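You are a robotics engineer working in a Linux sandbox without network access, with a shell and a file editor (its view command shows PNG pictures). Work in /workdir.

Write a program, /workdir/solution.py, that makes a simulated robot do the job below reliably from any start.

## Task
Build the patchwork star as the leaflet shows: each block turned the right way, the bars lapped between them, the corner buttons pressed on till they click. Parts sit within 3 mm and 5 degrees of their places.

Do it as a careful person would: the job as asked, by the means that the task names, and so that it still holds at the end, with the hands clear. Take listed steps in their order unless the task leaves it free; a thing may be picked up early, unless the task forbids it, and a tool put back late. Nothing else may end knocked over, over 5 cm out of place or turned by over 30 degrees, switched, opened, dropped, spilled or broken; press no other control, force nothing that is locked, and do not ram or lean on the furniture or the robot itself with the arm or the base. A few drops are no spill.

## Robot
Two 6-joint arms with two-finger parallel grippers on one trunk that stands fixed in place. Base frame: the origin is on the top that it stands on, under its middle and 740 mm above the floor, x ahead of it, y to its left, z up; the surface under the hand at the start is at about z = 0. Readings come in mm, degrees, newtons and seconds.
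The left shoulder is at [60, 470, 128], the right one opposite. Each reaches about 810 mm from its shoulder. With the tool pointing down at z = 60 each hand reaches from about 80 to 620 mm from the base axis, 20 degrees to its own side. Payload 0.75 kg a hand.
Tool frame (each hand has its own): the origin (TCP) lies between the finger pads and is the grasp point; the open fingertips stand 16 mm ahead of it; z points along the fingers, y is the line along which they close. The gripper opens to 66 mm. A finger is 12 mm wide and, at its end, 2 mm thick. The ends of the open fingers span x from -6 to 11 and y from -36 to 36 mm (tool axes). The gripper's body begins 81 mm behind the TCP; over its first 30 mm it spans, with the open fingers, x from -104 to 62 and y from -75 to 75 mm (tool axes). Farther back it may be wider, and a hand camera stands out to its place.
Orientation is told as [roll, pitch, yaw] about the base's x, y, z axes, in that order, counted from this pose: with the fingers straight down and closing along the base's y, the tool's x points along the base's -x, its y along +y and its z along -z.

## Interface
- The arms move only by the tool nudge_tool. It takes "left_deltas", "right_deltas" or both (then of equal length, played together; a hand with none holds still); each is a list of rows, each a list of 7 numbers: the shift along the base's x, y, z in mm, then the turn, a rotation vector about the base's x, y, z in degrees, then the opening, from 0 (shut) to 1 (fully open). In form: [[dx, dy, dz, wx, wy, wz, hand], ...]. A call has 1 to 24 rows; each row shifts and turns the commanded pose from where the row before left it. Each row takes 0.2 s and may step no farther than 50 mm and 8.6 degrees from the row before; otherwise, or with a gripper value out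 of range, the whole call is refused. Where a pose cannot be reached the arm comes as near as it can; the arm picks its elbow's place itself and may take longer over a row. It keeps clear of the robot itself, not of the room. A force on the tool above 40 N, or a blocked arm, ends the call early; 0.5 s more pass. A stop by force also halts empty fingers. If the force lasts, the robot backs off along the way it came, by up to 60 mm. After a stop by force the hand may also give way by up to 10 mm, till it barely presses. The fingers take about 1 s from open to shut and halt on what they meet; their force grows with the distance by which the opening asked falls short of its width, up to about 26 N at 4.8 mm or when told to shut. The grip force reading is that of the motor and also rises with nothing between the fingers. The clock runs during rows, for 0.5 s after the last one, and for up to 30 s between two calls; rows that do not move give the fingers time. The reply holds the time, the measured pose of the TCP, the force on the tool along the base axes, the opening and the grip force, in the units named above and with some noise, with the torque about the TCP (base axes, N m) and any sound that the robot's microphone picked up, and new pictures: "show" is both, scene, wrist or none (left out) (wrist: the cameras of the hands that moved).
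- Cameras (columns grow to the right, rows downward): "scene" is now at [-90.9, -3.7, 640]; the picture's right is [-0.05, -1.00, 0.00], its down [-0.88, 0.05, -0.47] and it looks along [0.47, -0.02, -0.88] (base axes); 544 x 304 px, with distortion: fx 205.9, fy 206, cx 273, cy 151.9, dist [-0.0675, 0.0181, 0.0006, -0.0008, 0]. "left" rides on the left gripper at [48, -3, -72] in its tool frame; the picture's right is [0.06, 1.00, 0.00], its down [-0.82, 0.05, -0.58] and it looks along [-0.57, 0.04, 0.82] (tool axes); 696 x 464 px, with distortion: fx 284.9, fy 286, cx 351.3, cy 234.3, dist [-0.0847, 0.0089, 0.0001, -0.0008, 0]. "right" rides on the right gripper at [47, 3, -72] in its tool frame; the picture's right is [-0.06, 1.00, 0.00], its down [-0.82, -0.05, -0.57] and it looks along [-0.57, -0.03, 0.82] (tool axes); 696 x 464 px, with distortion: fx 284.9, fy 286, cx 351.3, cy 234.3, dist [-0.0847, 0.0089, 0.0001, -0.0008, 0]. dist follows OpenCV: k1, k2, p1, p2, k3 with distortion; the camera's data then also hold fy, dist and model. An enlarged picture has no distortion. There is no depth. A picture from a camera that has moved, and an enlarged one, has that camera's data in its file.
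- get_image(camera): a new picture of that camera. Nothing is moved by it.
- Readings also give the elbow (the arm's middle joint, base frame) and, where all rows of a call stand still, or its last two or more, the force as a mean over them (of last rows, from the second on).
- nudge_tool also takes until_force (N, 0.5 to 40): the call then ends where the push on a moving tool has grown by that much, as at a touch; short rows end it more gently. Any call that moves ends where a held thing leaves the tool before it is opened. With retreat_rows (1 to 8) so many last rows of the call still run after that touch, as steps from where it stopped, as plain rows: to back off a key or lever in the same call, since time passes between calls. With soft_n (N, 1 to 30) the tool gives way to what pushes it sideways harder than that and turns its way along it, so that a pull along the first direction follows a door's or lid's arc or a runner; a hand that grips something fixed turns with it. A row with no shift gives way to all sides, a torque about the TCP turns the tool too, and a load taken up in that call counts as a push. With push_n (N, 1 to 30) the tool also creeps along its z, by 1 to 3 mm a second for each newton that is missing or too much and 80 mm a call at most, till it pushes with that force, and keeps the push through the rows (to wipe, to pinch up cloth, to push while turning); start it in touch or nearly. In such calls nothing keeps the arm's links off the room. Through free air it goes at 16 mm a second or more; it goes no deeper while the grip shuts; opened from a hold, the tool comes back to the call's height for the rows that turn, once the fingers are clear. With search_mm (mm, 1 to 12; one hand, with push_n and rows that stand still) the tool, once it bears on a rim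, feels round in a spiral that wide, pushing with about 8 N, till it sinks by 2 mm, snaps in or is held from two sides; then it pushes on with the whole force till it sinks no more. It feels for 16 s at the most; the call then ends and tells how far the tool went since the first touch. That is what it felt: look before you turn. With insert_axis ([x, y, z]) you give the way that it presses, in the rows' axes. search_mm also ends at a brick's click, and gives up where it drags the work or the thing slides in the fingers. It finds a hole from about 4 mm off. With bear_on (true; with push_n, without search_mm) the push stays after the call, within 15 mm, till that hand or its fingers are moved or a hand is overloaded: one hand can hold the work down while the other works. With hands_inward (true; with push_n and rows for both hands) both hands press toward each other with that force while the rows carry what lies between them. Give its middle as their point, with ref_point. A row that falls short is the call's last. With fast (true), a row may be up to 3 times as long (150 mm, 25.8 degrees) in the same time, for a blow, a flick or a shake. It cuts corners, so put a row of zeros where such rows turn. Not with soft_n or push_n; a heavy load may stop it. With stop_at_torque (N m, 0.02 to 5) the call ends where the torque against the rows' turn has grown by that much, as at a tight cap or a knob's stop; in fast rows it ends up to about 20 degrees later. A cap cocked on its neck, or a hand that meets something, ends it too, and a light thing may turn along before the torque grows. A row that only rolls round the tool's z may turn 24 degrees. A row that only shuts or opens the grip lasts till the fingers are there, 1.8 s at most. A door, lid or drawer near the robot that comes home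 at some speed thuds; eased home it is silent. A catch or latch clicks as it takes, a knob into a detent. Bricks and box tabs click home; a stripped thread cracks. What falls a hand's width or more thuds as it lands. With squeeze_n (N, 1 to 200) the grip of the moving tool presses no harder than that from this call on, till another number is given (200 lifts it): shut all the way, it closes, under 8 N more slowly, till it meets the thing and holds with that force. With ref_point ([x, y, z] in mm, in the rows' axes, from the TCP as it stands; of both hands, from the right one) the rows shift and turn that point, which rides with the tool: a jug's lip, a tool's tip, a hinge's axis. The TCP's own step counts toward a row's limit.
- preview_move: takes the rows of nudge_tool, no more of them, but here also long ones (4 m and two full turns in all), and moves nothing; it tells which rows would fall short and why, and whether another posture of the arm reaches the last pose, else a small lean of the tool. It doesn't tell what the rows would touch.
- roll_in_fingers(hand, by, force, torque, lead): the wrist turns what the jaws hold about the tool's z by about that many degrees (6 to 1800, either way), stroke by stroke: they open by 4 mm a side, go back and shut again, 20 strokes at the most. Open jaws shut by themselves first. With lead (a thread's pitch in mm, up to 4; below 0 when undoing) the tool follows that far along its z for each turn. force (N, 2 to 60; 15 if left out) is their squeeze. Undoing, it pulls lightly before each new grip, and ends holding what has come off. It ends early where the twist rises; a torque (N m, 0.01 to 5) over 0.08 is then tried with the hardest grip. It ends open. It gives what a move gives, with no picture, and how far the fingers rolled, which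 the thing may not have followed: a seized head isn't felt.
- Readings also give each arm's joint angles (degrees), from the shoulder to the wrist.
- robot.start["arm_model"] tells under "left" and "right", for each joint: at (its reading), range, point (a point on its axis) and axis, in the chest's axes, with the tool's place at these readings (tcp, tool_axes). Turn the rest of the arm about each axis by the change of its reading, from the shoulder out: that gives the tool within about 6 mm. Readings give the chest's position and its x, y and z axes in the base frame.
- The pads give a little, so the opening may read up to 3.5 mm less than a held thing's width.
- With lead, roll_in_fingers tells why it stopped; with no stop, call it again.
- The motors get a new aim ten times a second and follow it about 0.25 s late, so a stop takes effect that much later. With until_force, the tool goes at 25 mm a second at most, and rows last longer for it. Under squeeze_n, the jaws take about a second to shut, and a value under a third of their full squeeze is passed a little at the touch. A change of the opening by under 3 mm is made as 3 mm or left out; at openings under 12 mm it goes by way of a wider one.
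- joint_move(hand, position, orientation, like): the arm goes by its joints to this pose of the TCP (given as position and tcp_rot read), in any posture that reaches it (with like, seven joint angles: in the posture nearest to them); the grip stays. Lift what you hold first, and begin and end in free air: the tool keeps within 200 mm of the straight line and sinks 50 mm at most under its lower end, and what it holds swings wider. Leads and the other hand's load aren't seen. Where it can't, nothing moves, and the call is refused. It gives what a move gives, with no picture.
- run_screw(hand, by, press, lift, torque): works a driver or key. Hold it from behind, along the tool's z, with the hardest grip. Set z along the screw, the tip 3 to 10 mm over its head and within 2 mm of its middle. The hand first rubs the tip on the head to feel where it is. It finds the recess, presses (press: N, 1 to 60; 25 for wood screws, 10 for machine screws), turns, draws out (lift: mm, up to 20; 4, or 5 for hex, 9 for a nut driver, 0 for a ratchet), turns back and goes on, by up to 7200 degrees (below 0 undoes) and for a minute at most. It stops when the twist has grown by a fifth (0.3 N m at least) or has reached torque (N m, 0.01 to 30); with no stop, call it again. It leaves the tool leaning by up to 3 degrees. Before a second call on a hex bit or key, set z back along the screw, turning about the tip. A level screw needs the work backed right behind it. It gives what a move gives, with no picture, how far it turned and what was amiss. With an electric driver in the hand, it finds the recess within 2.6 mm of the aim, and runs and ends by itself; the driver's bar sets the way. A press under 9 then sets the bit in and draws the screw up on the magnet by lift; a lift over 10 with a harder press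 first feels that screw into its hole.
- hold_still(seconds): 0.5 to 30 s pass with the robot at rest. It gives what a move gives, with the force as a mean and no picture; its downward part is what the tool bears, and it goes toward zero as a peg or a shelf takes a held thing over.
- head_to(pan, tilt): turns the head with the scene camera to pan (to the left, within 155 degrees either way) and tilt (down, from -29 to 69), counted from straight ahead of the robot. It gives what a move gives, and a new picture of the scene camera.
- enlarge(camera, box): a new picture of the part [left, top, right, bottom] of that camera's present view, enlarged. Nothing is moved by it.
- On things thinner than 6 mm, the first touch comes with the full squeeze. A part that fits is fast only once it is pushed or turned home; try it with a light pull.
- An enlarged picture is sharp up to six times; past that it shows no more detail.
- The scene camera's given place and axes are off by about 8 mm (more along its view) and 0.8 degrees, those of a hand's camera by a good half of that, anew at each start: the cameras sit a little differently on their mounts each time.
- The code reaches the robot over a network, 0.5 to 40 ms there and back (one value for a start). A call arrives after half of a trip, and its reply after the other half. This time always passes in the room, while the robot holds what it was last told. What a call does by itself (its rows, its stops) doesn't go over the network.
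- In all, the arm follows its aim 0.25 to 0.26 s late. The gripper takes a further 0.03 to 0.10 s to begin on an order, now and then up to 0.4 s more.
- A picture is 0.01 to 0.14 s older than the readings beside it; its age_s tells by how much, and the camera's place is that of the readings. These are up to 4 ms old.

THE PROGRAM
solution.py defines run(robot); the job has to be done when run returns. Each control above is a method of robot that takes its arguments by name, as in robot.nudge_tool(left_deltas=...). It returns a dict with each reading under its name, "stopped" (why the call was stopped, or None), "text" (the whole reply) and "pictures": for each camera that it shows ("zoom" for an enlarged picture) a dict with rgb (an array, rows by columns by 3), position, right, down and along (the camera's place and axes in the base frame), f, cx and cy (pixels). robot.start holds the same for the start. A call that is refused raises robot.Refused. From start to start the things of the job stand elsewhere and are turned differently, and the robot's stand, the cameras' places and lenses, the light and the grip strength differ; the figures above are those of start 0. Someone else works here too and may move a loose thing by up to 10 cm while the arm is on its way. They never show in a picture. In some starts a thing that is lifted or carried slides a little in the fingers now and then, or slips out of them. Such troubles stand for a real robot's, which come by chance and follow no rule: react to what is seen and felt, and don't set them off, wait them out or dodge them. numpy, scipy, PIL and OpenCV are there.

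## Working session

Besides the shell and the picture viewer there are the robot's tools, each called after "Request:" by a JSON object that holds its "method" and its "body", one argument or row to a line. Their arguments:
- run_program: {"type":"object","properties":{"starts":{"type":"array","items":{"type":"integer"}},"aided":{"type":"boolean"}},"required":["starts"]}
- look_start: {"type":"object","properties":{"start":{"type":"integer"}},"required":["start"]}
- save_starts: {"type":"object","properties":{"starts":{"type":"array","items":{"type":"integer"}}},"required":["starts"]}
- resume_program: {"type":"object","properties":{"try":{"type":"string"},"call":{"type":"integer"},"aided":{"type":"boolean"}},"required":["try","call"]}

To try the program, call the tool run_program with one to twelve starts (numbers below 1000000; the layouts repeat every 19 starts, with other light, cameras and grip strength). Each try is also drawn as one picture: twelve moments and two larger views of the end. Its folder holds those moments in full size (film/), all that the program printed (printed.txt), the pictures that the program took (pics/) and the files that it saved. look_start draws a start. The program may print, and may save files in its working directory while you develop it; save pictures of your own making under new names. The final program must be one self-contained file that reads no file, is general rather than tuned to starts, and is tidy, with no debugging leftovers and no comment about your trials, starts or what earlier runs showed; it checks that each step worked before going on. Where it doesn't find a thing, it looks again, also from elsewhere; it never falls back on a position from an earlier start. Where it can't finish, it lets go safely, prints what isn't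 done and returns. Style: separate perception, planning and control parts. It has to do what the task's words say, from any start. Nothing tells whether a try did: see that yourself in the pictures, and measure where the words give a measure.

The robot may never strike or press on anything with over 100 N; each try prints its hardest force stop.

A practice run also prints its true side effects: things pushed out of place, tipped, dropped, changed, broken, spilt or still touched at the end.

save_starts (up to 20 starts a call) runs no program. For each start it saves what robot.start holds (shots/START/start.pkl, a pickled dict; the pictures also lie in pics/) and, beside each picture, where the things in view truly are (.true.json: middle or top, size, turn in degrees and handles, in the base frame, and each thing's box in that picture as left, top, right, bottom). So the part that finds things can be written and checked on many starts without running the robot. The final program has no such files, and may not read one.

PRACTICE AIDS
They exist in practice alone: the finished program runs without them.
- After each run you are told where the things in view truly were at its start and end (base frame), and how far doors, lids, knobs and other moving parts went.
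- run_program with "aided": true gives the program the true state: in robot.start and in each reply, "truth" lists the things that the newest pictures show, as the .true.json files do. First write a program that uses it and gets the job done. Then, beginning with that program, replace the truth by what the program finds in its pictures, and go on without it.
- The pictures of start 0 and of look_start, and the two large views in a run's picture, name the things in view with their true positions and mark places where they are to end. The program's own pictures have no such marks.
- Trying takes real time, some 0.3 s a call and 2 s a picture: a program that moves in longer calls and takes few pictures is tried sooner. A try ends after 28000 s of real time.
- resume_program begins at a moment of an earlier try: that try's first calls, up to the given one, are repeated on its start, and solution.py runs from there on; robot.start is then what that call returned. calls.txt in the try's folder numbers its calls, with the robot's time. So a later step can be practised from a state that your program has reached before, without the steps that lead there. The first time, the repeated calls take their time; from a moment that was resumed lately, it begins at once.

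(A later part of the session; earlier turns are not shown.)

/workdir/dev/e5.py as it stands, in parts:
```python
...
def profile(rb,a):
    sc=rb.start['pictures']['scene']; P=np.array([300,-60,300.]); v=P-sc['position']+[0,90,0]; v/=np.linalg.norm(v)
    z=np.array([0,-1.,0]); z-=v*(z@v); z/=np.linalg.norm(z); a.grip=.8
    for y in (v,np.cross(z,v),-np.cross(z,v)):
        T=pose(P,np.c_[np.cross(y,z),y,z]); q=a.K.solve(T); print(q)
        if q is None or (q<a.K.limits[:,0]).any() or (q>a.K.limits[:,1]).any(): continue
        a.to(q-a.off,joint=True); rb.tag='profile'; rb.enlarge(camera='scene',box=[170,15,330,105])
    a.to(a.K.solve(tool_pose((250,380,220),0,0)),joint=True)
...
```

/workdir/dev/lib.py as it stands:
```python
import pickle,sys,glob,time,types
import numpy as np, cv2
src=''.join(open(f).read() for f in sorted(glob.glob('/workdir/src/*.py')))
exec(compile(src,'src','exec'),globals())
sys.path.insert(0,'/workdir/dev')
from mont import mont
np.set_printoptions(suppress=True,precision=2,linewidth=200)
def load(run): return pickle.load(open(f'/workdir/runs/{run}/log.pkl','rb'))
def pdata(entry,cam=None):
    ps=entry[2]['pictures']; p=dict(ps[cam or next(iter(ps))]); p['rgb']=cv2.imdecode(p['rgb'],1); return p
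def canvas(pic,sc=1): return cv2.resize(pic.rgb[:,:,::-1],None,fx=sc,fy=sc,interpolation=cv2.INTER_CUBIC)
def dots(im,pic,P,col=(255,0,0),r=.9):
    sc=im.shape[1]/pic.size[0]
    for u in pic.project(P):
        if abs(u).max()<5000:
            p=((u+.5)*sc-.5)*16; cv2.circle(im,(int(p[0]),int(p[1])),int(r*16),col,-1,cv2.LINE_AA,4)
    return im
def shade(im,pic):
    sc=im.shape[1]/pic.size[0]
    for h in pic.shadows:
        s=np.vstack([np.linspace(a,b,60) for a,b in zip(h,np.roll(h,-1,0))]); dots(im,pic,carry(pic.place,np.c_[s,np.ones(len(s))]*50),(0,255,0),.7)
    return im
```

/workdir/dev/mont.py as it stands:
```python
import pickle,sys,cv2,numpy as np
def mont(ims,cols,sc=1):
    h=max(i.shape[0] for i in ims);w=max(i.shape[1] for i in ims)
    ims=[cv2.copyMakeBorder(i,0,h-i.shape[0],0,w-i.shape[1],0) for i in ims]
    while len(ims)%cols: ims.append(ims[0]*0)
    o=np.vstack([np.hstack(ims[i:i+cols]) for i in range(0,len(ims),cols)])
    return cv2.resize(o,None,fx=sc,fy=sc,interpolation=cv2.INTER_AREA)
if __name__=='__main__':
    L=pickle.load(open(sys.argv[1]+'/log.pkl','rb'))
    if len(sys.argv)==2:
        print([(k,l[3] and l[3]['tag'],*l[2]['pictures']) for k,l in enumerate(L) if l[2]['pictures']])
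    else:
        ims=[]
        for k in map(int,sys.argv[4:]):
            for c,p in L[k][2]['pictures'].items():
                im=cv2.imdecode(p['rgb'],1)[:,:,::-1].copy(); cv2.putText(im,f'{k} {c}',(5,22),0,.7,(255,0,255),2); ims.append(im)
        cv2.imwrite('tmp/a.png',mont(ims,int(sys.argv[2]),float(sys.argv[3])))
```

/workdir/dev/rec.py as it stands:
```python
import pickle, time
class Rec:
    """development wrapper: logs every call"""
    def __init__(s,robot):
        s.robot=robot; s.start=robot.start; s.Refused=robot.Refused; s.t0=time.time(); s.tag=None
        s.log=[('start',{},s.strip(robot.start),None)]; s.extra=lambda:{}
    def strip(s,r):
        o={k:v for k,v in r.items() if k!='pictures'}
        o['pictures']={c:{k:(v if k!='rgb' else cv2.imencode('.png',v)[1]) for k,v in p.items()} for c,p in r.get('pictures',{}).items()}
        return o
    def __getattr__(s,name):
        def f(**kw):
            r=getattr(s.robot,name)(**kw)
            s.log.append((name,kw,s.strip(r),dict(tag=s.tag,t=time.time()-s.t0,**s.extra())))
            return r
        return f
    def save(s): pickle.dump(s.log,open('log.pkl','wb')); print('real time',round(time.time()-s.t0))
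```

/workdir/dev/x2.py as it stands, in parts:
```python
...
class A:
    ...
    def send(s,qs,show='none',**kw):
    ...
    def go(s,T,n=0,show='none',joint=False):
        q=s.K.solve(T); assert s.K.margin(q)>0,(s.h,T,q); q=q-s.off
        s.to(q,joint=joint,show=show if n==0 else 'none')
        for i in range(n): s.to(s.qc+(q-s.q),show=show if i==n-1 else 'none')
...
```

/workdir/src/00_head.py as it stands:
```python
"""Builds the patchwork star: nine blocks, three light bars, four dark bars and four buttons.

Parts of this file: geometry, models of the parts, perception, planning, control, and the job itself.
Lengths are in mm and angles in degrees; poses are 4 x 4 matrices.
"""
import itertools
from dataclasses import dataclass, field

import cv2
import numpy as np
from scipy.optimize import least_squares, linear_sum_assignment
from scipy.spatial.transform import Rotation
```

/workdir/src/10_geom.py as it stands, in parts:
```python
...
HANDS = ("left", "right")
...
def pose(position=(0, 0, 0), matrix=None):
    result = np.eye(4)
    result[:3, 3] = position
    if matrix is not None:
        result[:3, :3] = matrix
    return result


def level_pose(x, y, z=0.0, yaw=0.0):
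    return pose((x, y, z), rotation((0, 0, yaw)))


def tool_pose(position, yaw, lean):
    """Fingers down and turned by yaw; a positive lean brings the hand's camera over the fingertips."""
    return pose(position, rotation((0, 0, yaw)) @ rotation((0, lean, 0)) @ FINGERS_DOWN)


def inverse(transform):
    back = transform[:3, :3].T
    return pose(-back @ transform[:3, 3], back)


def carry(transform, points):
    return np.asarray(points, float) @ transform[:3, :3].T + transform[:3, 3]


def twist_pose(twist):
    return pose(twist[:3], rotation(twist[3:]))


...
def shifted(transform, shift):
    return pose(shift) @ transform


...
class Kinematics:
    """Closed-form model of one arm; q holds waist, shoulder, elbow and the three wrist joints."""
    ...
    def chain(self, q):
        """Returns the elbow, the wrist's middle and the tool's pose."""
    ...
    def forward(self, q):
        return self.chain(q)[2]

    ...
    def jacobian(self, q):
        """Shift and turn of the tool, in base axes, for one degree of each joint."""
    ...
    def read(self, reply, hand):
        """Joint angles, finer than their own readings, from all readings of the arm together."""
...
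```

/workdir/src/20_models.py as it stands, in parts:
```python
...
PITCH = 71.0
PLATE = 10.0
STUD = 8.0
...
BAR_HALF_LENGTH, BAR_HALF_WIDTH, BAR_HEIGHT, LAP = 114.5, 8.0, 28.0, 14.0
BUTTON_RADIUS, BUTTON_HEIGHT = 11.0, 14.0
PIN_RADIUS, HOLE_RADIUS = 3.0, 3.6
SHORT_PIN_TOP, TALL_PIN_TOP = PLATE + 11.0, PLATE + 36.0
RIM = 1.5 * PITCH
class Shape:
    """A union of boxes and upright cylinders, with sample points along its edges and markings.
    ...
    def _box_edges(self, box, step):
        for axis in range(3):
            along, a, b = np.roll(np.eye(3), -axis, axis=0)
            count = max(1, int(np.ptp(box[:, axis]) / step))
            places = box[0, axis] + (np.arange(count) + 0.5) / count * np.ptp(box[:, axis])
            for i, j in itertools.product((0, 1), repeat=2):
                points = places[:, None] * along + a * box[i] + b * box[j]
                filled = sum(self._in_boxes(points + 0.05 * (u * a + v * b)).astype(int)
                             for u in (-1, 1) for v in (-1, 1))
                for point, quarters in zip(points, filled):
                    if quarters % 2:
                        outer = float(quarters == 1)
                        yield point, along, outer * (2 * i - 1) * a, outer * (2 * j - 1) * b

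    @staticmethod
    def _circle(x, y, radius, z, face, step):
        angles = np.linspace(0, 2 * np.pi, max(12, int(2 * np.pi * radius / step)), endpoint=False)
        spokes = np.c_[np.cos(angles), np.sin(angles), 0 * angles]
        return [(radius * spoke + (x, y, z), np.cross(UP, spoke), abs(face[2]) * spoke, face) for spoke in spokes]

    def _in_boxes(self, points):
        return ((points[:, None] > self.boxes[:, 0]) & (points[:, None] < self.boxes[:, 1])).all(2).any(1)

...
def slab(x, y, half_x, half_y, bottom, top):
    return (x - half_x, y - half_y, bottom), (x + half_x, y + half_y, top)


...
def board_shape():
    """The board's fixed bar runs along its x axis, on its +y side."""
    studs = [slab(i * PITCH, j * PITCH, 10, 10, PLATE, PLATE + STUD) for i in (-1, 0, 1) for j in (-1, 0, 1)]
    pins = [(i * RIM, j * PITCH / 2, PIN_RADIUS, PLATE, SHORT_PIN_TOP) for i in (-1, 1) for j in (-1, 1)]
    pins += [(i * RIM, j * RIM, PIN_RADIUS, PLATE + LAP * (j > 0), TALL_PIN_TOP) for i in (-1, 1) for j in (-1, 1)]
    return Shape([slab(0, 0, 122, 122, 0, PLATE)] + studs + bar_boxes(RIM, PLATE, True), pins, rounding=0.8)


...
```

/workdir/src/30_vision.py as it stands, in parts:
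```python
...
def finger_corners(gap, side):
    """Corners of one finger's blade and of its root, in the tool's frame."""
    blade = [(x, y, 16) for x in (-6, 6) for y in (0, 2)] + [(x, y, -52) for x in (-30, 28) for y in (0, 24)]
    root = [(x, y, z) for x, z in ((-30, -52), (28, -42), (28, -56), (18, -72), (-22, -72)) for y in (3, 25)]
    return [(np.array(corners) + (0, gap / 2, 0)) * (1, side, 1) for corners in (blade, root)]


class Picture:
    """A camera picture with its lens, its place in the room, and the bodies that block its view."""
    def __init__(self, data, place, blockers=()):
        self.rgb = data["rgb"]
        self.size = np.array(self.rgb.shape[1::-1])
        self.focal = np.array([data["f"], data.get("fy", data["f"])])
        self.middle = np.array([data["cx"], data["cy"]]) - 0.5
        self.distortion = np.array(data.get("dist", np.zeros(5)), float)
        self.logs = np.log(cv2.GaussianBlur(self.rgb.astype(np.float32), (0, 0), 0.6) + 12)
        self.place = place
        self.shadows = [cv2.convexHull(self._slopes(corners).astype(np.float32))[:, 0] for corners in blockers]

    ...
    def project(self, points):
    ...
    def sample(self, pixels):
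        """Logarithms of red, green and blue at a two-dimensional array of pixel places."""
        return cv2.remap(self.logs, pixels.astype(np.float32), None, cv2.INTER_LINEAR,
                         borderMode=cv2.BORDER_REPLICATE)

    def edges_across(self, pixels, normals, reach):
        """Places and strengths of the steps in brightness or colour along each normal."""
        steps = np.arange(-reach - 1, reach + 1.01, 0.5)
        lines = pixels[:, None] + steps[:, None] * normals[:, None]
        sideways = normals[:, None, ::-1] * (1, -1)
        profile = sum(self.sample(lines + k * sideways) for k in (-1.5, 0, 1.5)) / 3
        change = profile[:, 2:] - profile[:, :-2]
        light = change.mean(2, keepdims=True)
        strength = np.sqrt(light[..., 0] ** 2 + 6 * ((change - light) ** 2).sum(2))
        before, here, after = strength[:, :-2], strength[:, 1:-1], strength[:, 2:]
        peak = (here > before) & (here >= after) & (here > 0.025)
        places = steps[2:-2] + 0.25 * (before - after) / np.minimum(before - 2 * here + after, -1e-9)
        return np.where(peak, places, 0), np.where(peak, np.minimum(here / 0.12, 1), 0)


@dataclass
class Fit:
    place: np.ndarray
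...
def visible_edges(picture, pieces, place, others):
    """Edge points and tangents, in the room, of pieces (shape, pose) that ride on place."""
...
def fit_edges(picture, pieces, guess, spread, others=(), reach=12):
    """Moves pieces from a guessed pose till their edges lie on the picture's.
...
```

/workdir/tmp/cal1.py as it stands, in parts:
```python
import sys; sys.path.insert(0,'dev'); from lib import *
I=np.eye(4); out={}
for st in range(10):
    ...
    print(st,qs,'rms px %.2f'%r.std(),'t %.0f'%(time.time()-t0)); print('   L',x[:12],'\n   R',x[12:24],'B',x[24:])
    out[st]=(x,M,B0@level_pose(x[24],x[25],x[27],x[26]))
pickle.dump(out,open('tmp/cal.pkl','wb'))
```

```bash
cd /workdir && cat >> dev/lib.py <<'E'
I4=np.eye(4)
def calib(st):
    x,M,B=pickle.load(open('/workdir/tmp/cal.pkl','rb'))[st]; return x,M,B
def handpic(L,k,h,cal,cam=None):
    x,M,B=cal; K=Kinematics(L[0][2],h); o=x[12*HANDS.index(h):][:12]; r=L[k][2]
    T=K.forward(K.read(r,h)+o[:6]); C=T@M[h]@twist_pose(o[6:])
    return Picture(pdata(L[k],cam),C,[carry(T,c) for s in(-1,1) for c in finger_corners(r[h+'_finger_gap'],s)]),T
def residuals(pic,pieces,place,others=()):
    P,Tn=visible_edges(pic,pieces,place,others); px=pic.project(P); al=pic.project(P+.1*Tn)-px; n=al[:,::-1]*(-1,1)/np.linalg.norm(al,axis=1,keepdims=True)
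    f,s=pic.edges_across(px,n,3); v=s*np.exp(-.5*(f/1.2)**2); t=v.sum(1)
    return P,(v*f).sum(1)/(t+1e-9),t/(t+.2),n
def show(pic,pieces,place,others=(),sc=2,im=None):
    P,r,w,n=residuals(pic,pieces,place,others); im=shade(canvas(pic,sc),pic) if im is None else im
    dots(im,pic,P[w>.4],(255,0,0)); dots(im,pic,P[w<=.4],(0,0,255)); return im
E
cat > tmp/geo1.py <<'E'
import sys; sys.path.insert(0,'dev'); from lib import *
def board(g):
    P,t=g['P'],g['t']
    b=[slab(0,0,g['B'],g['B'],12-t,12)]+[slab(i*P,j*P,g['s'],g['s'],12,12+g['hs']) for i in(-1,0,1) for j in(-1,0,1)]
    b+=[slab(0,1.5*P,g['L'],g['w'],12,12+g['hn'])]+[slab(i*P,1.5*P,g['m'],g['w'],12+g['hn'],12+g['hb']) for i in(-1,0,1)]
    c=[(i*1.5*P,j*P/2,g['r'],12,12+g['hp']) for i in(-1,1) for j in(-1,1)]+[(i*1.5*P,j*1.5*P,g['r'],12+g['hn']*(j>0),12+g['H']) for i in(-1,1) for j in(-1,1)]
    return Shape(b,c,rounding=g['ro'])
g=dict(P=71,t=11,B=122,s=10,hs=8,L=114.5,w=8,hn=14,hb=28,m=27,r=3,hp=11,H=36,ro=.8)
V=[]
for st in (2,3,5,7,8):
    L=load(f'008_start{st}'); cal=calib(st)
    for k,l in enumerate(L):
        if k and isinstance(l[3]['tag'],tuple) and l[3]['tag'][0]=='view' and l[2]['pictures']:
            pic,T=handpic(L,k,l[3]['tag'][1],cal); V.append([pic,shifted(cal[2],(0,0,-2))])
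V=V[::2]
def cost(g,upd=False):
    sh=[(board(g),I4)]; c=[]
    for v in V:
        f=fit_edges(v[0],sh,v[1],(5,5,5,1,1,1),reach=4)
        if upd: v[1]=f.place
        P,r,w,n=residuals(v[0],sh,f.place); c.append(1-np.mean(w*np.exp(-.5*(r/.6)**2)))
    return np.mean(c)
for it in range(2):
    c0=cost(g,True)
    for k in list(g)[1:]:
        d=dict(t=.8,hs=.5,hn=.6,hb=.6,hp=.7,H=.8,ro=.4,L=.4).get(k,.25)
        a,b=cost({**g,k:g[k]-d}),cost({**g,k:g[k]+d}); cur=a+b-2*c0
        g[k]+=d*np.clip((a-b)/(2*max(cur,1e-9)),-1.5,1.5); c0=cost(g)
    print(c0,{k:round(float(v),2) for k,v in g.items()},flush=True)
print(np.mean([v[1][2,3] for v in V]))
cv2.imwrite('tmp/a.png',mont([show(v[0],[(board(g),I4)],v[1]) for v in V[::9]],2,.7))
E
time python3 tmp/geo1.py
```

```text
0.3027367406117619 {'P': 71.0, 't': 9.8, 'B': 122.07, 's': 9.96, 'hs': 7.41, 'L': 114.26, 'w': 8.1, 'hn': 13.16, 'hb': 27.21, 'm': 27.38, 'r': 2.81, 'hp': 10.76, 'H': 35.72, 'ro': 0.43}
0.29910792237454625 {'P': 71.0, 't': 8.85, 'B': 121.91, 's': 9.94, 'hs': 7.21, 'L': 114.3, 'w': 8.13, 'hn': 13.09, 'hb': 27.17, 'm': 27.25, 'r': 2.77, 'hp': 10.53, 'H': 35.58, 'ro': 0.3}
0.6640888413998737
real	1m50.581s
user	1m49.862s
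sys	0m0.490s
```

View /workdir/tmp/a.png

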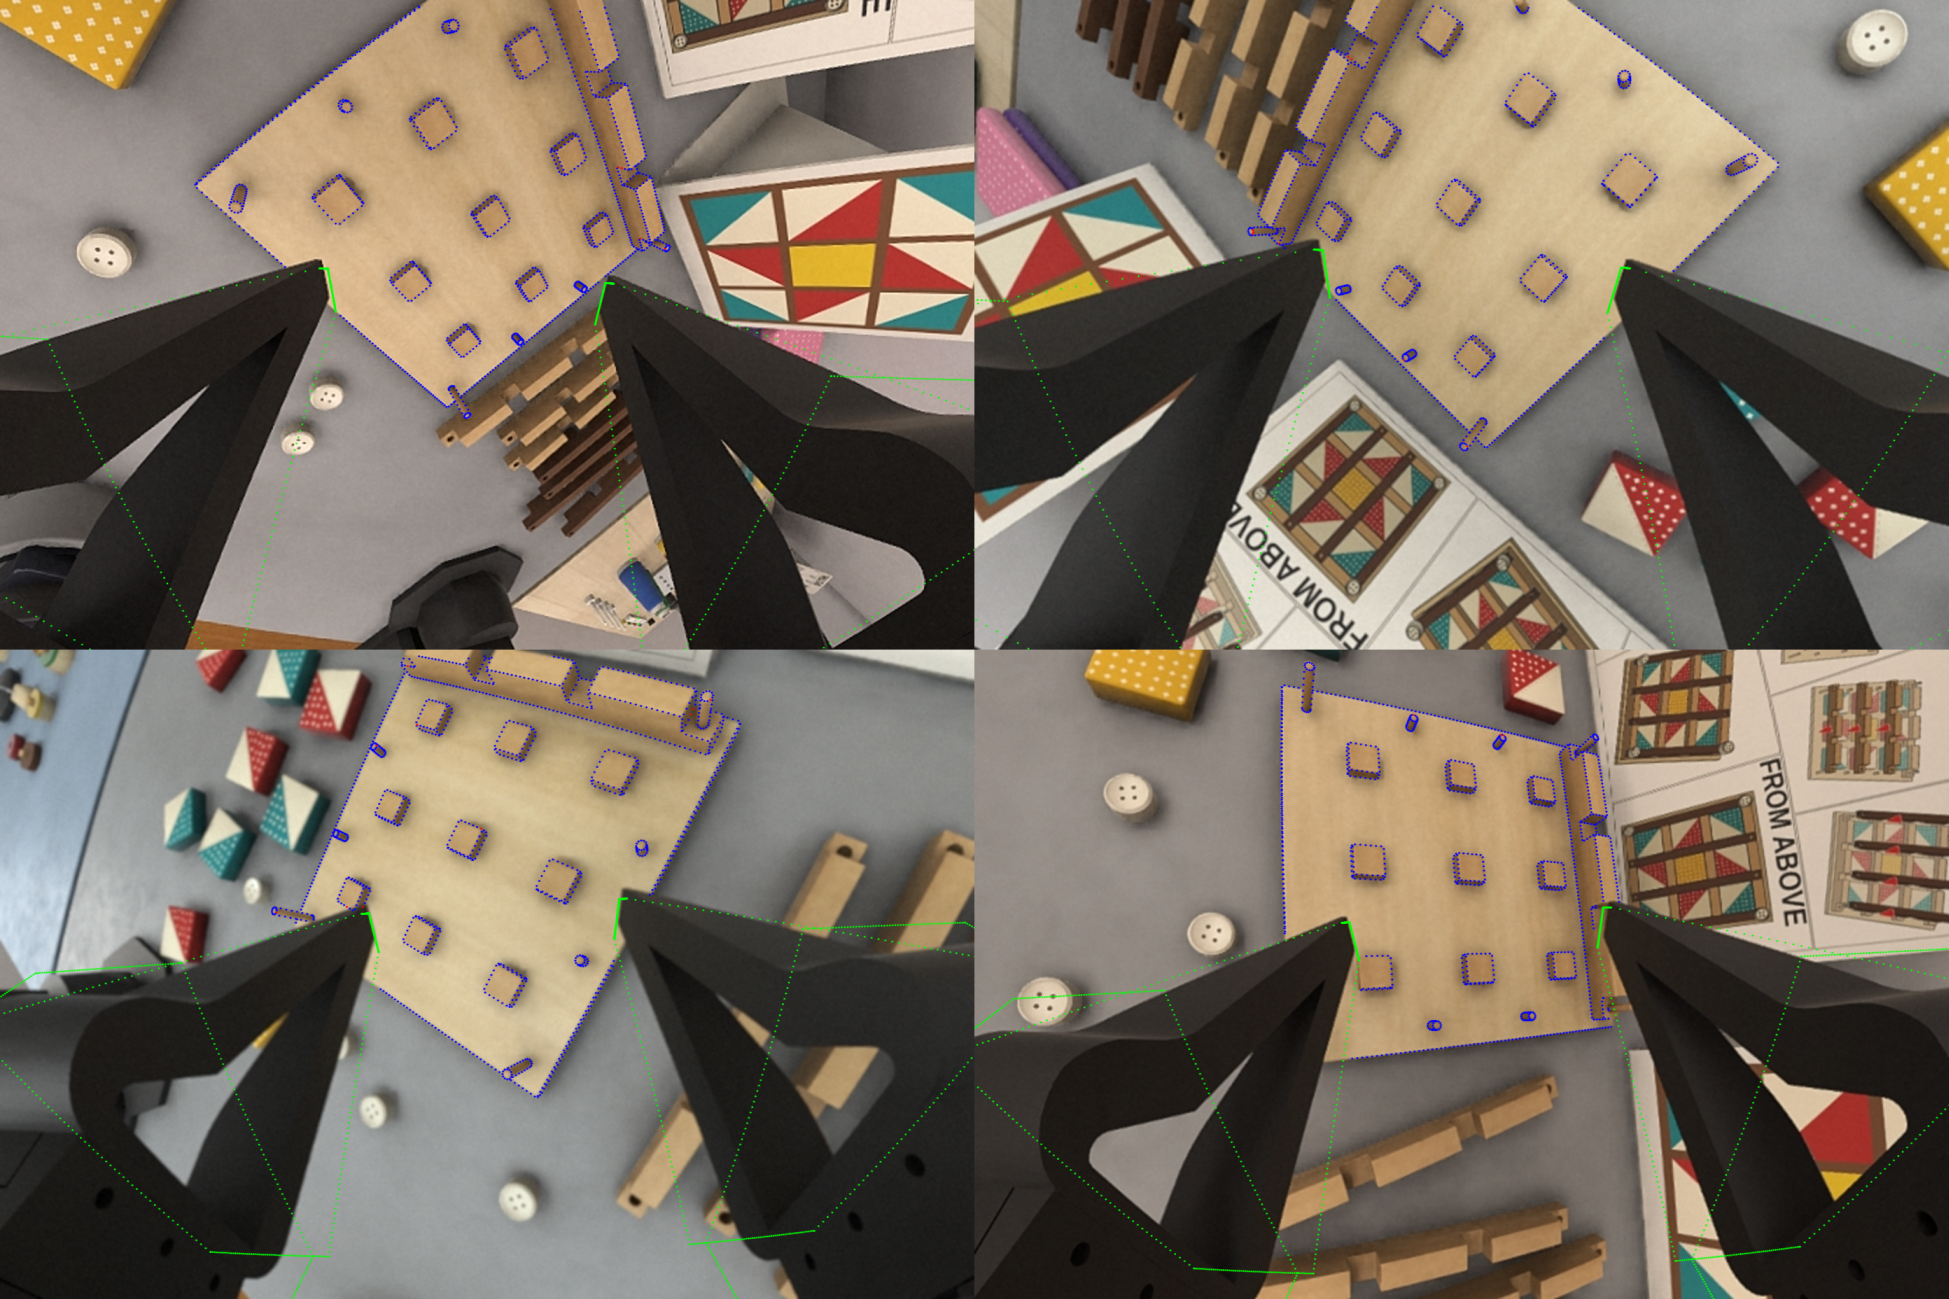

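```bash
cd /workdir && python3 - <<'E'
import re
s=open('src/20_models.py').read()
old=s[s.index("                for point, quarters in zip(points, filled):"):s.index("    @staticmethod")]
s=s.replace(old,"""                for point in points[filled == 1]:
                    yield point, along, (2 * i - 1) * a, (2 * j - 1) * b

""")
s=s.replace("PLATE = 10.0","PLATE = 12.0").replace("PLATE + 11.0, PLATE + 36.0","PLATE + 11.5, PLATE + 36.5")
s=s.replace("PIN_RADIUS, PLATE, SHORT","PIN_RADIUS, PLATE - 1, SHORT").replace("PLATE + LAP * (j > 0)","PLATE - 1 + LAP * (j > 0)").replace("slab(0, 0, 122, 122, 0, PLATE)","slab(0, 0, 122, 122, 2, PLATE)")
open('src/20_models.py','w').write(s)
s=open('src/30_vision.py').read()
old=s[s.index("    blade = "):s.index("    return [(np.array(corners)")]
s=s.replace(old,"""    blade = ([(x, y, 16) for x in (-4, 8) for y in (0, 2)] + [(x, 0, -52) for x in (-12, 14)]
             + [(x, y, -46) for x in (-28, 30) for y in (9, 22)])
    root = [(x, y, z) for x, z in ((-28, -46), (29, -44), (29, -56), (18, -72), (-20, -72)) for y in (6, 24)]
""")
open('src/30_vision.py','w').write(s)
s=open('tmp/geo1.py').read()
s=s.replace("g['r'],12,12+g['hp']","g['r'],11,12+g['hp']").replace("12+g['hn']*(j>0)","11+g['hn']*(j>0)").replace("shifted(cal[2],(0,0,-2))","cal[2]").replace("t=11,","t=10,").replace("hp=11,H=36","hp=11.5,H=36.5").replace("V[::9]],2,.7","V[::18]],2,.6")
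open('tmp/geo1.py','w').write(s)
E
python3 tmp/cal1.py | grep -v '^   L'; python3 tmp/geo1.py
```

```text
0 [0.99, 0.97, 0.98, 0.98, 0.98, 0.99, 0.99, 0.97, 0.96, 0.91, 0.97, 0.96, 0.97, 0.96] rms px 1.08 t 3
   R [-0.13 -0.28 -0.05 -0.44  1.74 -1.69 -1.9   3.26 -5.77  0.56  0.12  0.07] B [ 1.88 -4.15 -0.85  5.86]
1 [0.97, 0.93, 0.95, 0.98, 0.97, 0.96, 0.98, (0.89, 4, 0), 0.91, 0.91, 0.87, 0.96, 0.92, 0.93] rms px 1.01 t 3
   R [  0.3   -0.41   0.57   1.23  -4.59   3.24  -6.66   3.72 -11.76  -0.13   0.29   0.35] B [-1.74  8.28  0.18  1.72]
2 [0.98, 0.92, 0.97, 0.98, 0.98, 0.98, 0.98, 0.97, 0.98, 0.95, 0.98, 0.97, 0.97, 0.98] rms px 0.35 t 3
   R [-0.36  0.05 -0.02 -0.44  1.06 -1.86  0.3   4.23  1.35  0.24  0.05 -0.01] B [ 3.61 -0.29 -0.68  0.93]
3 [(0.98, 0, -4), 0.98, 0.97, 0.92, 0.97, 0.98, 0.98, 0.99, 0.99, 0.99, 0.99, 0.99, 1.0, 0.98] rms px 0.43 t 3
   R [-0.27 -0.01  0.08  0.24 -0.95 -1.56 -1.03 -0.74 -6.44  0.35 -0.43 -0.32] B [-3.98 -0.01  0.11  0.03]
4 [0.96, 0.95, 0.95, 0.99, 0.98, 0.98, 0.99, 0.97, 0.98, 0.95, 0.96, 0.95, 0.99, 0.98] rms px 0.35 t 2
   R [-0.85 -0.45 -0.01  2.43  0.1   1.16  3.28 -1.5  -1.16  0.32 -0.33 -0.24] B [-1.62  0.72 -0.42  1.02]
5 [0.97, 0.97, 0.99, 0.98, 0.97, 0.98, 0.96, 0.95, 0.93, 0.94, 0.94, 0.93, 0.95, 0.95] rms px 0.32 t 3
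   R [ 0.55  0.54 -0.31 -2.46  0.6   0.87 -1.07  2.86 -9.05  0.18  0.17  0.15] B [ 2.07 -0.12  0.4   0.47]
6 [0.95, 0.96, 0.98, 0.99, 0.98, 0.98, 0.97, 0.97, 0.97, 0.98, 0.94, 0.97, 0.97, 0.97] rms px 0.63 t 3
   R [ 0.18  0.37  0.41 -1.92  0.48 -0.85  1.73 -0.03  2.65  0.18 -0.07 -0.08] B [ 4.46 -0.97  0.27 -1.49]
7 [(0.99, 4, 0), 0.95, 0.99, 0.99, 0.99, 0.98, 0.98, (0.99, 0, 4), 0.91, 0.95, 0.99, 0.98, 0.98, 0.98] rms px 0.29 t 3
   R [ 0.81  0.02 -0.15 -0.93 -3.26  1.46 -2.54 -0.57 -6.9  -0.35  0.13  0.15] B [-1.37  6.39 -0.11  1.56]
8 [0.98, 0.97, 0.98, 0.98, 0.97, 0.98, 0.97, 0.92, 0.93, 0.94, 0.93, 0.94, 0.94, 0.94] rms px 0.34 t 3
   R [ 1.4   0.28 -0.16 -3.    0.26  2.55  1.03 -2.41 -5.8   0.11  0.12  0.13] B [ 0.06 -5.87 -0.39 -0.19]
9 [0.98, 0.98, 0.99, 0.98, 0.98, 0.99, 0.99, 0.93, 0.94, 0.9, 0.9, 0.91, 0.93, 0.94] rms px 0.42 t 3
   R [ 0.87  0.39 -0.32 -3.01 -1.03  2.18  4.43  1.76  1.49 -0.09  0.15  0.11] B [ 1.24  5.62  0.28 -0.11]
0.2949539830199176 {'P': 71.0, 't': 9.01, 'B': 122.19, 's': 10.11, 'hs': 7.91, 'L': 114.37, 'w': 8.38, 'hn': 13.82, 'hb': 28.16, 'm': 27.36, 'r': 2.84, 'hp': 11.31, 'H': 36.42, 'ro': 0.48}
0.29252213242005537 {'P': 71.0, 't': 7.81, 'B': 122.18, 's': 10.05, 'hs': 7.98, 'L': 114.35, 'w': 8.32, 'hn': 13.91, 'hb': 28.15, 'm': 27.32, 'r': 2.83, 'hp': 11.34, 'H': 36.42, 'ro': 0.32}
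0.23694733231347673
```

```bash
cd /workdir && python3 - <<'E'
s=open('src/30_vision.py').read()
s=s.replace("self.logs = np.log(cv2.GaussianBlur(self.rgb.astype(np.float32), (0, 0), 0.6) + 12)","self.smooth = cv2.GaussianBlur(self.rgb.astype(np.float32), (0, 0), 0.6) + 12")
s=s.replace('''"""Logarithms of red, green and blue at a two-dimensional array of pixel places."""
        return cv2.remap(self.logs,''','''"""Red, green and blue at a two-dimensional array of pixel places."""
        return cv2.remap(self.smooth,''')
old=s[s.index("        change = profile[:, 2:]"):s.index("@dataclass\nclass Fit")]
s=s.replace(old,'''        change, colour = profile[:, 2:] - profile[:, :-2], profile[:, 1:-1]
        level = np.linalg.norm(colour, axis=2)
        light = (change * colour).sum(2) / level
        strength = np.sqrt(np.maximum(12 * (change ** 2).sum(2) - 11 * light ** 2, 0))
        before, here, after = strength[:, :-2], strength[:, 1:-1], strength[:, 2:]
        contrast = here / level[:, 1:-1]
        peak = (here > before) & (here >= after) & (contrast > 0.025)
        places = steps[2:-2] + 0.25 * (before - after) / np.minimum(before - 2 * here + after, -1e-9)
        return np.where(peak, places, 0), np.where(peak, np.minimum(contrast / 0.12, 1), 0)


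''')
open('src/30_vision.py','w').write(s)
s=open('src/20_models.py').read()
s=s.replace("slab(0, 0, 122, 122, 2, PLATE)","slab(0, 0, 122, 122, 3, PLATE)").replace("pins, rounding=0.8","pins, rounding=0.5").replace("PIN_RADIUS, HOLE_RADIUS = 3.0","PIN_RADIUS, HOLE_RADIUS = 2.9")
open('src/20_models.py','w').write(s)
s=open('tmp/cal1.py').read()
s=s.replace("    out[st]=","    if st in(0,1,6): print('   per view',[(round(float(np.sqrt((v**2).mean())),2),L[w[4]][2]['pictures'][w[0]]['age_s']) for v,w in zip(np.split(r,np.cumsum([2*len(v[2]) for v in V])[:-1]),V)])\n    out[st]=")
open('tmp/cal1.py','w').write(s)
E
python3 tmp/cal1.py | grep -v '^   L'; sed -i 's/for it in range(2)/for it in range(1)/; s/t=10,/t=9,/; s/ro=.8/ro=.5/' tmp/geo1.py; python3 tmp/geo1.py
```

```text
0 [0.98, 0.98, 0.99, 0.98, 0.98, 0.98, 0.98, 0.96, 0.97, 0.94, 0.97, 0.96, 0.97, 0.95] rms px 1.07 t 3
   R [-0.13 -0.23 -0.09 -0.43  1.77 -1.59 -2.    3.35 -6.49  0.52  0.15  0.09] B [ 1.83 -4.2  -0.98  5.96]
   per view [(1.17, 0.123), (0.94, 0.134), (1.27, 0.112), (1.22, 0.136), (1.17, 0.132), (0.72, 0.124), (1.3, 0.125), (1.46, 0.113), (0.66, 0.122), (1.22, 0.112), (0.77, 0.113), (0.96, 0.113), (0.36, 0.115), (1.15, 0.116)]
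1 [0.97, 0.96, 0.97, 0.98, 0.97, 0.97, 0.98, (0.9, 4, 0), 0.92, 0.92, 0.92, 0.97, 0.92, 0.94] rms px 1.00 t 3
   R [  0.29  -0.38   0.54   1.24  -4.58   3.32  -6.46   3.92 -12.55  -0.15   0.26   0.33] B [-1.71  8.38  0.11  1.8 ]
   per view [(0.55, 0.042), (0.43, 0.026), (0.63, 0.026), (0.74, 0.024), (0.4, 0.035), (0.37, 0.036), (0.43, 0.037), (1.0, 0.023), (1.16, 0.04), (1.14, 0.039), (1.26, 0.044), (1.78, 0.025), (1.17, 0.028), (1.53, 0.039)]
2 [0.98, 0.97, 0.98, 0.97, 0.98, 0.99, 0.98, 0.97, 0.98, 0.96, 0.97, 0.97, 0.97, 0.96] rms px 0.36 t 3
   R [-0.36  0.07 -0.05 -0.45  1.07 -1.88  0.4   4.5   0.9   0.26  0.03 -0.02] B [ 3.6  -0.2  -0.65  0.97]
3 [(0.97, 0, -4), 0.98, 0.97, 0.97, 0.98, 0.97, 0.98, 0.98, 0.98, 0.98, 0.99, 0.99, 1.0, 0.98] rms px 0.43 t 3
   R [-0.28 -0.    0.07  0.24 -0.94 -1.57 -1.06 -0.59 -6.77  0.36 -0.43 -0.32] B [-3.99  0.02  0.12 -0.  ]
4 [0.96, 0.96, 0.96, 0.98, 0.99, 0.97, 0.99, 0.97, 0.97, 0.92, 0.97, 0.95, 0.99, 0.98] rms px 0.36 t 3
   R [-0.86 -0.47 -0.01  2.43  0.09  1.16  3.28 -1.29 -1.5   0.34 -0.33 -0.24] B [-1.68  0.83 -0.45  1.09]
5 [0.98, 0.97, 0.98, 0.98, 0.97, 0.99, 0.96, (0.95, 0, 4), 0.96, 0.94, 0.94, 0.95, 0.96, 0.93] rms px 0.30 t 3
   R [ 0.54  0.47 -0.21 -2.45  0.55  0.91 -0.89  2.91 -9.32  0.19  0.14  0.13] B [ 2.04 -0.1   0.36  0.48]
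6 [0.95, 0.97, 0.98, 0.99, 0.98, 0.97, 0.97, 0.95, 0.97, 0.97, 0.97, 0.96, 0.96, 0.98] rms px 0.62 t 3
   R [ 0.18  0.34  0.43 -1.92  0.48 -0.78  1.71 -0.    2.41  0.17 -0.05 -0.07] B [ 4.33 -0.86  0.17 -1.37]
   per view [(0.45, 0.074), (0.52, 0.095), (0.21, 0.07), (0.41, 0.067), (0.68, 0.075), (0.73, 0.064), (0.79, 0.094), (1.17, 0.097), (0.4, 0.083), (0.65, 0.09), (0.34, 0.073), (0.6, 0.074), (0.76, 0.071), (0.37, 0.077)]
7 [(0.99, 4, 0), 0.99, 0.99, 0.99, 0.99, 0.98, 0.99, (0.98, 0, 4), 0.97, 0.98, 0.98, 0.99, 0.99, 0.98] rms px 0.29 t 3
   R [ 0.81  0.03 -0.16 -0.94 -3.27  1.51 -2.56 -0.41 -7.29 -0.35  0.14  0.16] B [-1.35  6.44 -0.17  1.47]
8 [0.98, 0.98, 0.98, 0.98, 0.98, 0.99, 0.97, 0.95, 0.95, 0.95, 0.94, 0.94, 0.95, 0.95] rms px 0.35 t 3
   R [ 1.4   0.25 -0.12 -3.01  0.24  2.62  1.16 -2.18 -6.22  0.13  0.11  0.12] B [ 0.06 -5.83 -0.44 -0.23]
9 [0.99, 0.99, 0.99, 0.99, 0.99, 0.99, 0.99, 0.94, 0.94, 0.94, 0.94, 0.94, 0.95, 0.93] rms px 0.40 t 3
   R [ 0.87  0.37 -0.29 -3.02 -1.04  2.25  4.59  1.84  0.83 -0.11  0.13  0.1 ] B [1.34 5.62 0.21 0.03]
0.28545460573985476 {'P': 71.0, 't': 7.8, 'B': 121.94, 's': 9.95, 'hs': 7.99, 'L': 114.42, 'w': 8.18, 'hn': 13.9, 'hb': 28.2, 'm': 27.11, 'r': 2.9, 'hp': 11.57, 'H': 36.38, 'ro': 0.31}
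0.5467103933158334
```

```bash
cd /workdir && sed -i 's/    out\[st\]=\(.*\)/    out[st]=\1; VV[st]=(V,[L[v[4]][3]["qc"] for v in V],K,M,B0,x)/; s/^I=np.eye(4); out={}/I=np.eye(4); out={}; VV={}/' tmp/cal1.py && echo "pickle.dump({k:(v[0],v[1],v[3],v[4],v[5]) for k,v in VV.items()},open('tmp/calviews.pkl','wb'))" >> tmp/cal1.py && python3 tmp/cal1.py >/dev/null && cat > tmp/cal2.py <<'E'
import sys; sys.path.insert(0,'dev'); from lib import *
import copy
D=pickle.load(open('tmp/calviews.pkl','rb'))
def torque(K,q):
    e,w,T=K.chain(q); ms=[(1,.8,(K.shoulder+e)/2),(2,.7,(e+w)/2),(3,.3,w),(5,.8,carry(T,[-10,0,-100]))]
    J=K.jacobian(q)[3:].T; P=[K.shoulder,K.shoulder,e,w,w,w]
    return np.array([sum(m*9.81e-3*np.cross(c-P[k],[0,0,-1])@J[k] for j,m,c in ms if j>=k) for k in range(6)])
for st in (0,1,6,9,2):
    V,QC,M,B0,x0=D[st]; S=load(f'008_start{st}')[0][2]; K={h:Kinematics(S,h) for h in HANDS}
    print(st,[(round(k.upper,1),round(k.fore,1),round(k.hand,1),round(k.bend,2),k.shoulder) for k in K.values()])
    G=[torque(K[v[0]],v[1]) for v in V]; DIR=[np.sign(qc[-1]-qc[-2]) for qc in QC]
    for mode,n,sg in (('none',0,1),('grav',6,1),('dir',6,.5),('gsign',6,.5),('base',6,[5,5,5,1,1,1]),('len',3,5),('gain',6,2),('lens',3,[1,3,3])):
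        def res(x):
            B=B0@level_pose(x[24],x[25],x[27],x[26]); r=[]
            for (h,q,P,Pc,k),g,d in zip(V,G,DIR):
                i=HANDS.index(h); o=x[12*i:][:12]; e=x[28+n*i:][:n]; q=q+o[:6]; k_=K[h]
                if mode=='grav': q=q+e*g
                if mode=='dir': q=q+e*d
                if mode=='gsign': q=q+e*np.tanh(g/.02)
                if mode=='gain': q=q+e*np.radians(q-[55,20,80,0,70,0])
                if mode=='len': k_=copy.copy(k_); k_.upper+=e[0]; k_.fore+=e[1]; k_.bend+=e[2]*0
                T=k_.forward(q)
                if mode=='base': T=pose(k_.shoulder)@twist_pose(e)@pose(-k_.shoulder)@T
                Q=carry(inverse(T@M[h]@twist_pose(o[6:]))@B,P); u=Q[:,:2]/Q[:,2:]*285
                if mode=='lens': u=u*(1+e[0]/100)+e[1:]
                r.append((u-Pc[:,:2]/Pc[:,2:]*285).ravel()/2)
            return np.r_[np.concatenate(r),x[:28]/np.array([3]*6+[4,4,7,.4,.4,.4]+[3]*6+[4,4,7,.4,.4,.4]+[10,10,2,3]),(x[28:].reshape(2,-1)/sg).ravel() if n else []]
        x=least_squares(res,np.r_[x0,np.zeros(2*n)]).x
        print('  ',mode,'%.2f'%(2*res(x)[:-len(x)].std()),'B',x[24:28],x[28:])
E
python3 tmp/cal2.py
```

```text
0 [(np.float64(305.9), np.float64(300.0), np.float64(199.7), np.float64(11.23), array([ 60., 470., 128.])), (np.float64(305.9), np.float64(300.1), np.float64(199.7), np.float64(11.23), array([  60., -470.,  128.]))]
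   none 1.07 B [ 1.83 -4.2  -0.98  5.96] []
   grav 0.94 B [ 1.72 -3.58 -0.85  0.99] [-0.   -0.05 -0.55  1.26  0.8  -0.7   0.    0.    0.25  0.67  0.43 -0.02]
   dir 0.71 B [ 2.25 -4.94 -0.93  3.05] [-0.04  0.04  0.09 -0.19 -0.02 -0.16 -0.01 -0.09 -0.12 -0.16 -0.07 -0.3 ]
   gsign 0.93 B [ 1.84 -3.5  -0.94  7.8 ] [ 0.    0.   -0.   -0.2  -0.22 -0.29 -0.   -0.01 -0.01 -0.1   0.03 -0.03]
   base 0.95 B [ 0.98 -2.18 -0.82  1.44] [-0.34 -2.69 -2.21  1.74  0.93 -0.09  0.87  2.96 -1.79 -1.08  0.72 -0.04]
   len 1.03 B [-0.56  1.31 -0.84  4.44] [-1.63  2.1   0.    2.42  3.55  0.  ]
   gain 0.86 B [ 6.86  2.66 -1.28  1.25] [-1.87 -1.66 -0.98 -0.21 -0.93 -0.02 -0.07 -0.18 -0.11 -0.33 -0.18  0.04]
   lens 1.05 B [ 1.8  -4.22 -1.12  5.8 ] [ 0.3  -0.85  0.07 -0.2   0.52  2.52]
1 [(np.float64(305.9), np.float64(299.9), np.float64(199.7), np.float64(11.23), array([ 60., 470., 128.])), (np.float64(305.9), np.float64(300.0), np.float64(199.7), np.float64(11.23), array([  60., -470.,  128.]))]
   none 1.00 B [-1.71  8.38  0.11  1.8 ] []
   grav 0.60 B [ 1.71  3.88  0.38 -0.77] [ 0.   -0.03 -0.3  -0.08  0.04 -0.3  -0.    0.07  0.2   2.15 -0.12 -0.45]
   dir 0.63 B [-1.59  8.23  0.62 -1.68] [ 0.03 -0.02 -0.04 -0.02 -0.1   0.04 -0.11 -0.11 -0.15 -0.47 -0.26 -0.08]
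   gsign 0.73 B [-1.82  7.88  0.19 -0.34] [ 0.   -0.    0.01 -0.04 -0.06 -0.06  0.   -0.02  0.03  0.33  0.2  -0.12]
   base 0.89 B [-0.81  2.78  0.25  0.56] [ 0.18  2.58  1.95  0.19 -0.12  0.16 -0.87 -2.79 -3.52 -1.48  0.86  0.08]
   len 0.97 B [ 0.75  3.21 -0.    2.03] [-0.48 -0.39 -0.   -3.28 -2.36  0.  ]
   gain 0.63 B [ 3.16  2.95  0.19 -0.78] [ 0.15  0.28  0.5   0.06  0.36 -0.03  0.34 -0.31 -1.04 -1.44 -0.99  0.03]
   lens 0.93 B [-2.13  8.81  0.07  1.58] [-0.3  -0.38 -0.08  1.44 -3.54  2.58]
6 [(np.float64(305.9), np.float64(300.0), np.float64(199.7), np.float64(11.23), array([ 60., 470., 128.])), (np.float64(305.9), np.float64(300.0), np.float64(199.8), np.float64(11.22), array([  60., -470.,  128.]))]
   none 0.62 B [ 4.33 -0.86  0.17 -1.37] []
   grav 0.50 B [ 3.82  2.24  0.3  -3.52] [ 0.   -0.04  0.48  0.16 -0.23  0.03 -0.   -0.03  0.19  0.65  0.72 -0.6 ]
   dir 0.49 B [ 4.22 -1.18  0.27 -1.46] [ 0.02  0.   -0.01 -0.03 -0.02 -0.03 -0.02 -0.05 -0.11 -0.04 -0.12 -0.2 ]
   gsign 0.57 B [ 3.75 -0.91  0.25 -2.18] [-0.    0.    0.    0.07 -0.01  0.03  0.    0.01  0.01 -0.01  0.01 -0.24]
   base 0.59 B [ 3.54 -1.    0.25 -0.65] [-0.02  0.11  2.47  0.6   0.1   0.06  0.15  0.8  -0.66 -0.43  0.05  0.02]
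   len 0.60 B [ 1.14  0.49  0.39 -1.44] [-1.85 -0.37  0.    1.37  1.77  0.  ]
   gain 0.56 B [ 4.19  0.53  0.24 -1.  ] [-0.21 -0.71 -0.43  0.05 -0.18 -0.02 -0.24 -0.5  -0.41 -0.02 -0.32 -0.07]
   lens 0.61 B [ 4.34 -0.86  0.2  -1.45] [ 0.63  0.03  0.7  -0.06  0.59  0.66]
9 [(np.float64(305.9), np.float64(300.0), np.float64(199.7), np.float64(11.21), array([ 60., 470., 128.])), (np.float64(305.9), np.float64(300.0), np.float64(199.7), np.float64(11.23), array([  60., -470.,  128.]))]
   none 0.40 B [1.34 5.62 0.21 0.03] []
   grav 0.35 B [ 1.21  5.58  0.28 -0.92] [-0.    0.02  0.06  0.18  0.25 -0.03 -0.    0.04  0.33  0.16  0.47 -0.18]
   dir 0.26 B [ 0.75  4.72  0.39 -0.35] [ 0.05  0.01 -0.08 -0.12 -0.1  -0.05 -0.02 -0.02 -0.04 -0.07 -0.06 -0.06]
   gsign 0.36 B [ 1.42  6.31  0.24 -0.77] [-0.    0.   -0.01  0.06  0.07 -0.01 -0.    0.01 -0.01 -0.01 -0.03 -0.07]
   base 0.37 B [ 0.95  5.7   0.08 -0.21] [-0.82 -0.65  0.18 -0.02  0.43 -0.01 -0.59  0.96  0.4  -0.37  0.1   0.08]
   len 0.38 B [-2.01  4.81  0.47  0.62] [-1.13 -2.4  -0.    2.33  0.71  0.  ]
   gain 0.36 B [1.89 3.35 0.23 0.13] [ 0.07  0.21 -0.03 -0.11 -0.07  0.    0.3   0.04 -0.14 -0.19 -0.17  0.  ]
   lens 0.39 B [1.34 5.66 0.19 0.03] [ 0.56 -0.4   0.23  0.1  -0.24  0.39]
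2 [(np.float64(305.9), np.float64(300.1), np.float64(199.8), np.float64(11.21), array([ 60., 470., 128.])), (np.float64(305.8), np.float64(300.0), np.float64(199.8), np.float64(11.23), array([  60., -470.,  128.]))]
   none 0.36 B [ 3.6  -0.2  -0.65  0.97] []
   grav 0.28 B [ 3.37 -1.36 -0.6   0.29] [-0.    0.04  0.2   0.53  0.1   0.07 -0.    0.02  0.13  0.06  0.03  0.02]
   dir 0.23 B [ 2.86 -0.16 -0.58 -0.33] [ 0.02  0.03 -0.02 -0.1  -0.02 -0.06 -0.01 -0.04 -0.06  0.01 -0.08 -0.08]
   gsign 0.33 B [ 3.67 -0.22 -0.63  0.15] [ 0.    0.02 -0.03  0.06 -0.02  0.03 -0.    0.    0.    0.05  0.    0.01]
   base 0.34 B [ 2.82  0.66 -0.65  0.33] [-0.83 -0.59 -1.63  0.1   0.24 -0.12  0.65  1.29  0.71 -0.21  0.13 -0.04]
   len 0.34 B [ 3.17  1.17 -0.63  1.14] [ 0.69 -0.13  0.    1.21  0.28  0.  ]
   gain 0.27 B [ 4.07 -1.6  -0.64  0.43] [ 0.25  0.09 -0.12 -0.28 -0.26  0.02  0.3   0.36  0.23 -0.07  0.15 -0.01]
   lens 0.35 B [ 3.6  -0.24 -0.7   0.92] [ 0.17 -0.7   0.49 -0.28 -0.31  0.64]
```

```bash
cd /workdir && cat > dev/e6.py <<'E'
def run(robot):
    rb=Rec(robot)
    try:
        a=A(rb,'right'); b=A(rb,'left'); b.go(tool_pose((280,470,260),0,0))
        c=[t for t in robot.start['truth'] if 'board' in t['name']][0]['centre']
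        T=tool_pose((c[0]-20,c[1]-20,95),-90,20); a.go(shifted(T,(0,0,80))); a.go(T,n=1)
        st=np.array([.1,.25,.2,.15,.15,.15]); rb.tag='ramp'
        for sg,n in((1,8),(-1,16),(1,16)):
            for i in range(n): a.send([a.qc+sg*st*[1,1,-1,1,1,1]]*2,show='wrist')
        rb.tag='rand'; rng=np.random.default_rng(0); c=a.qc-8*st*[1,1,-1,1,1,1]
        for i in range(24):
            if i%3==0: a.send([c+rng.uniform(-1,1,6)*st*6]*2,show='wrist')
            elif i%3==1: a.send([a.qc]*5,show='wrist')
            else: a.send([a.qc+rng.uniform(-1,1,6)*st*2]*2,show='wrist')
    finally: rb.save()
E
cat src/00_head.py src/10_geom.py dev/rec.py dev/x2.py dev/e6.py > solution.py
```

```text
(no output)
```

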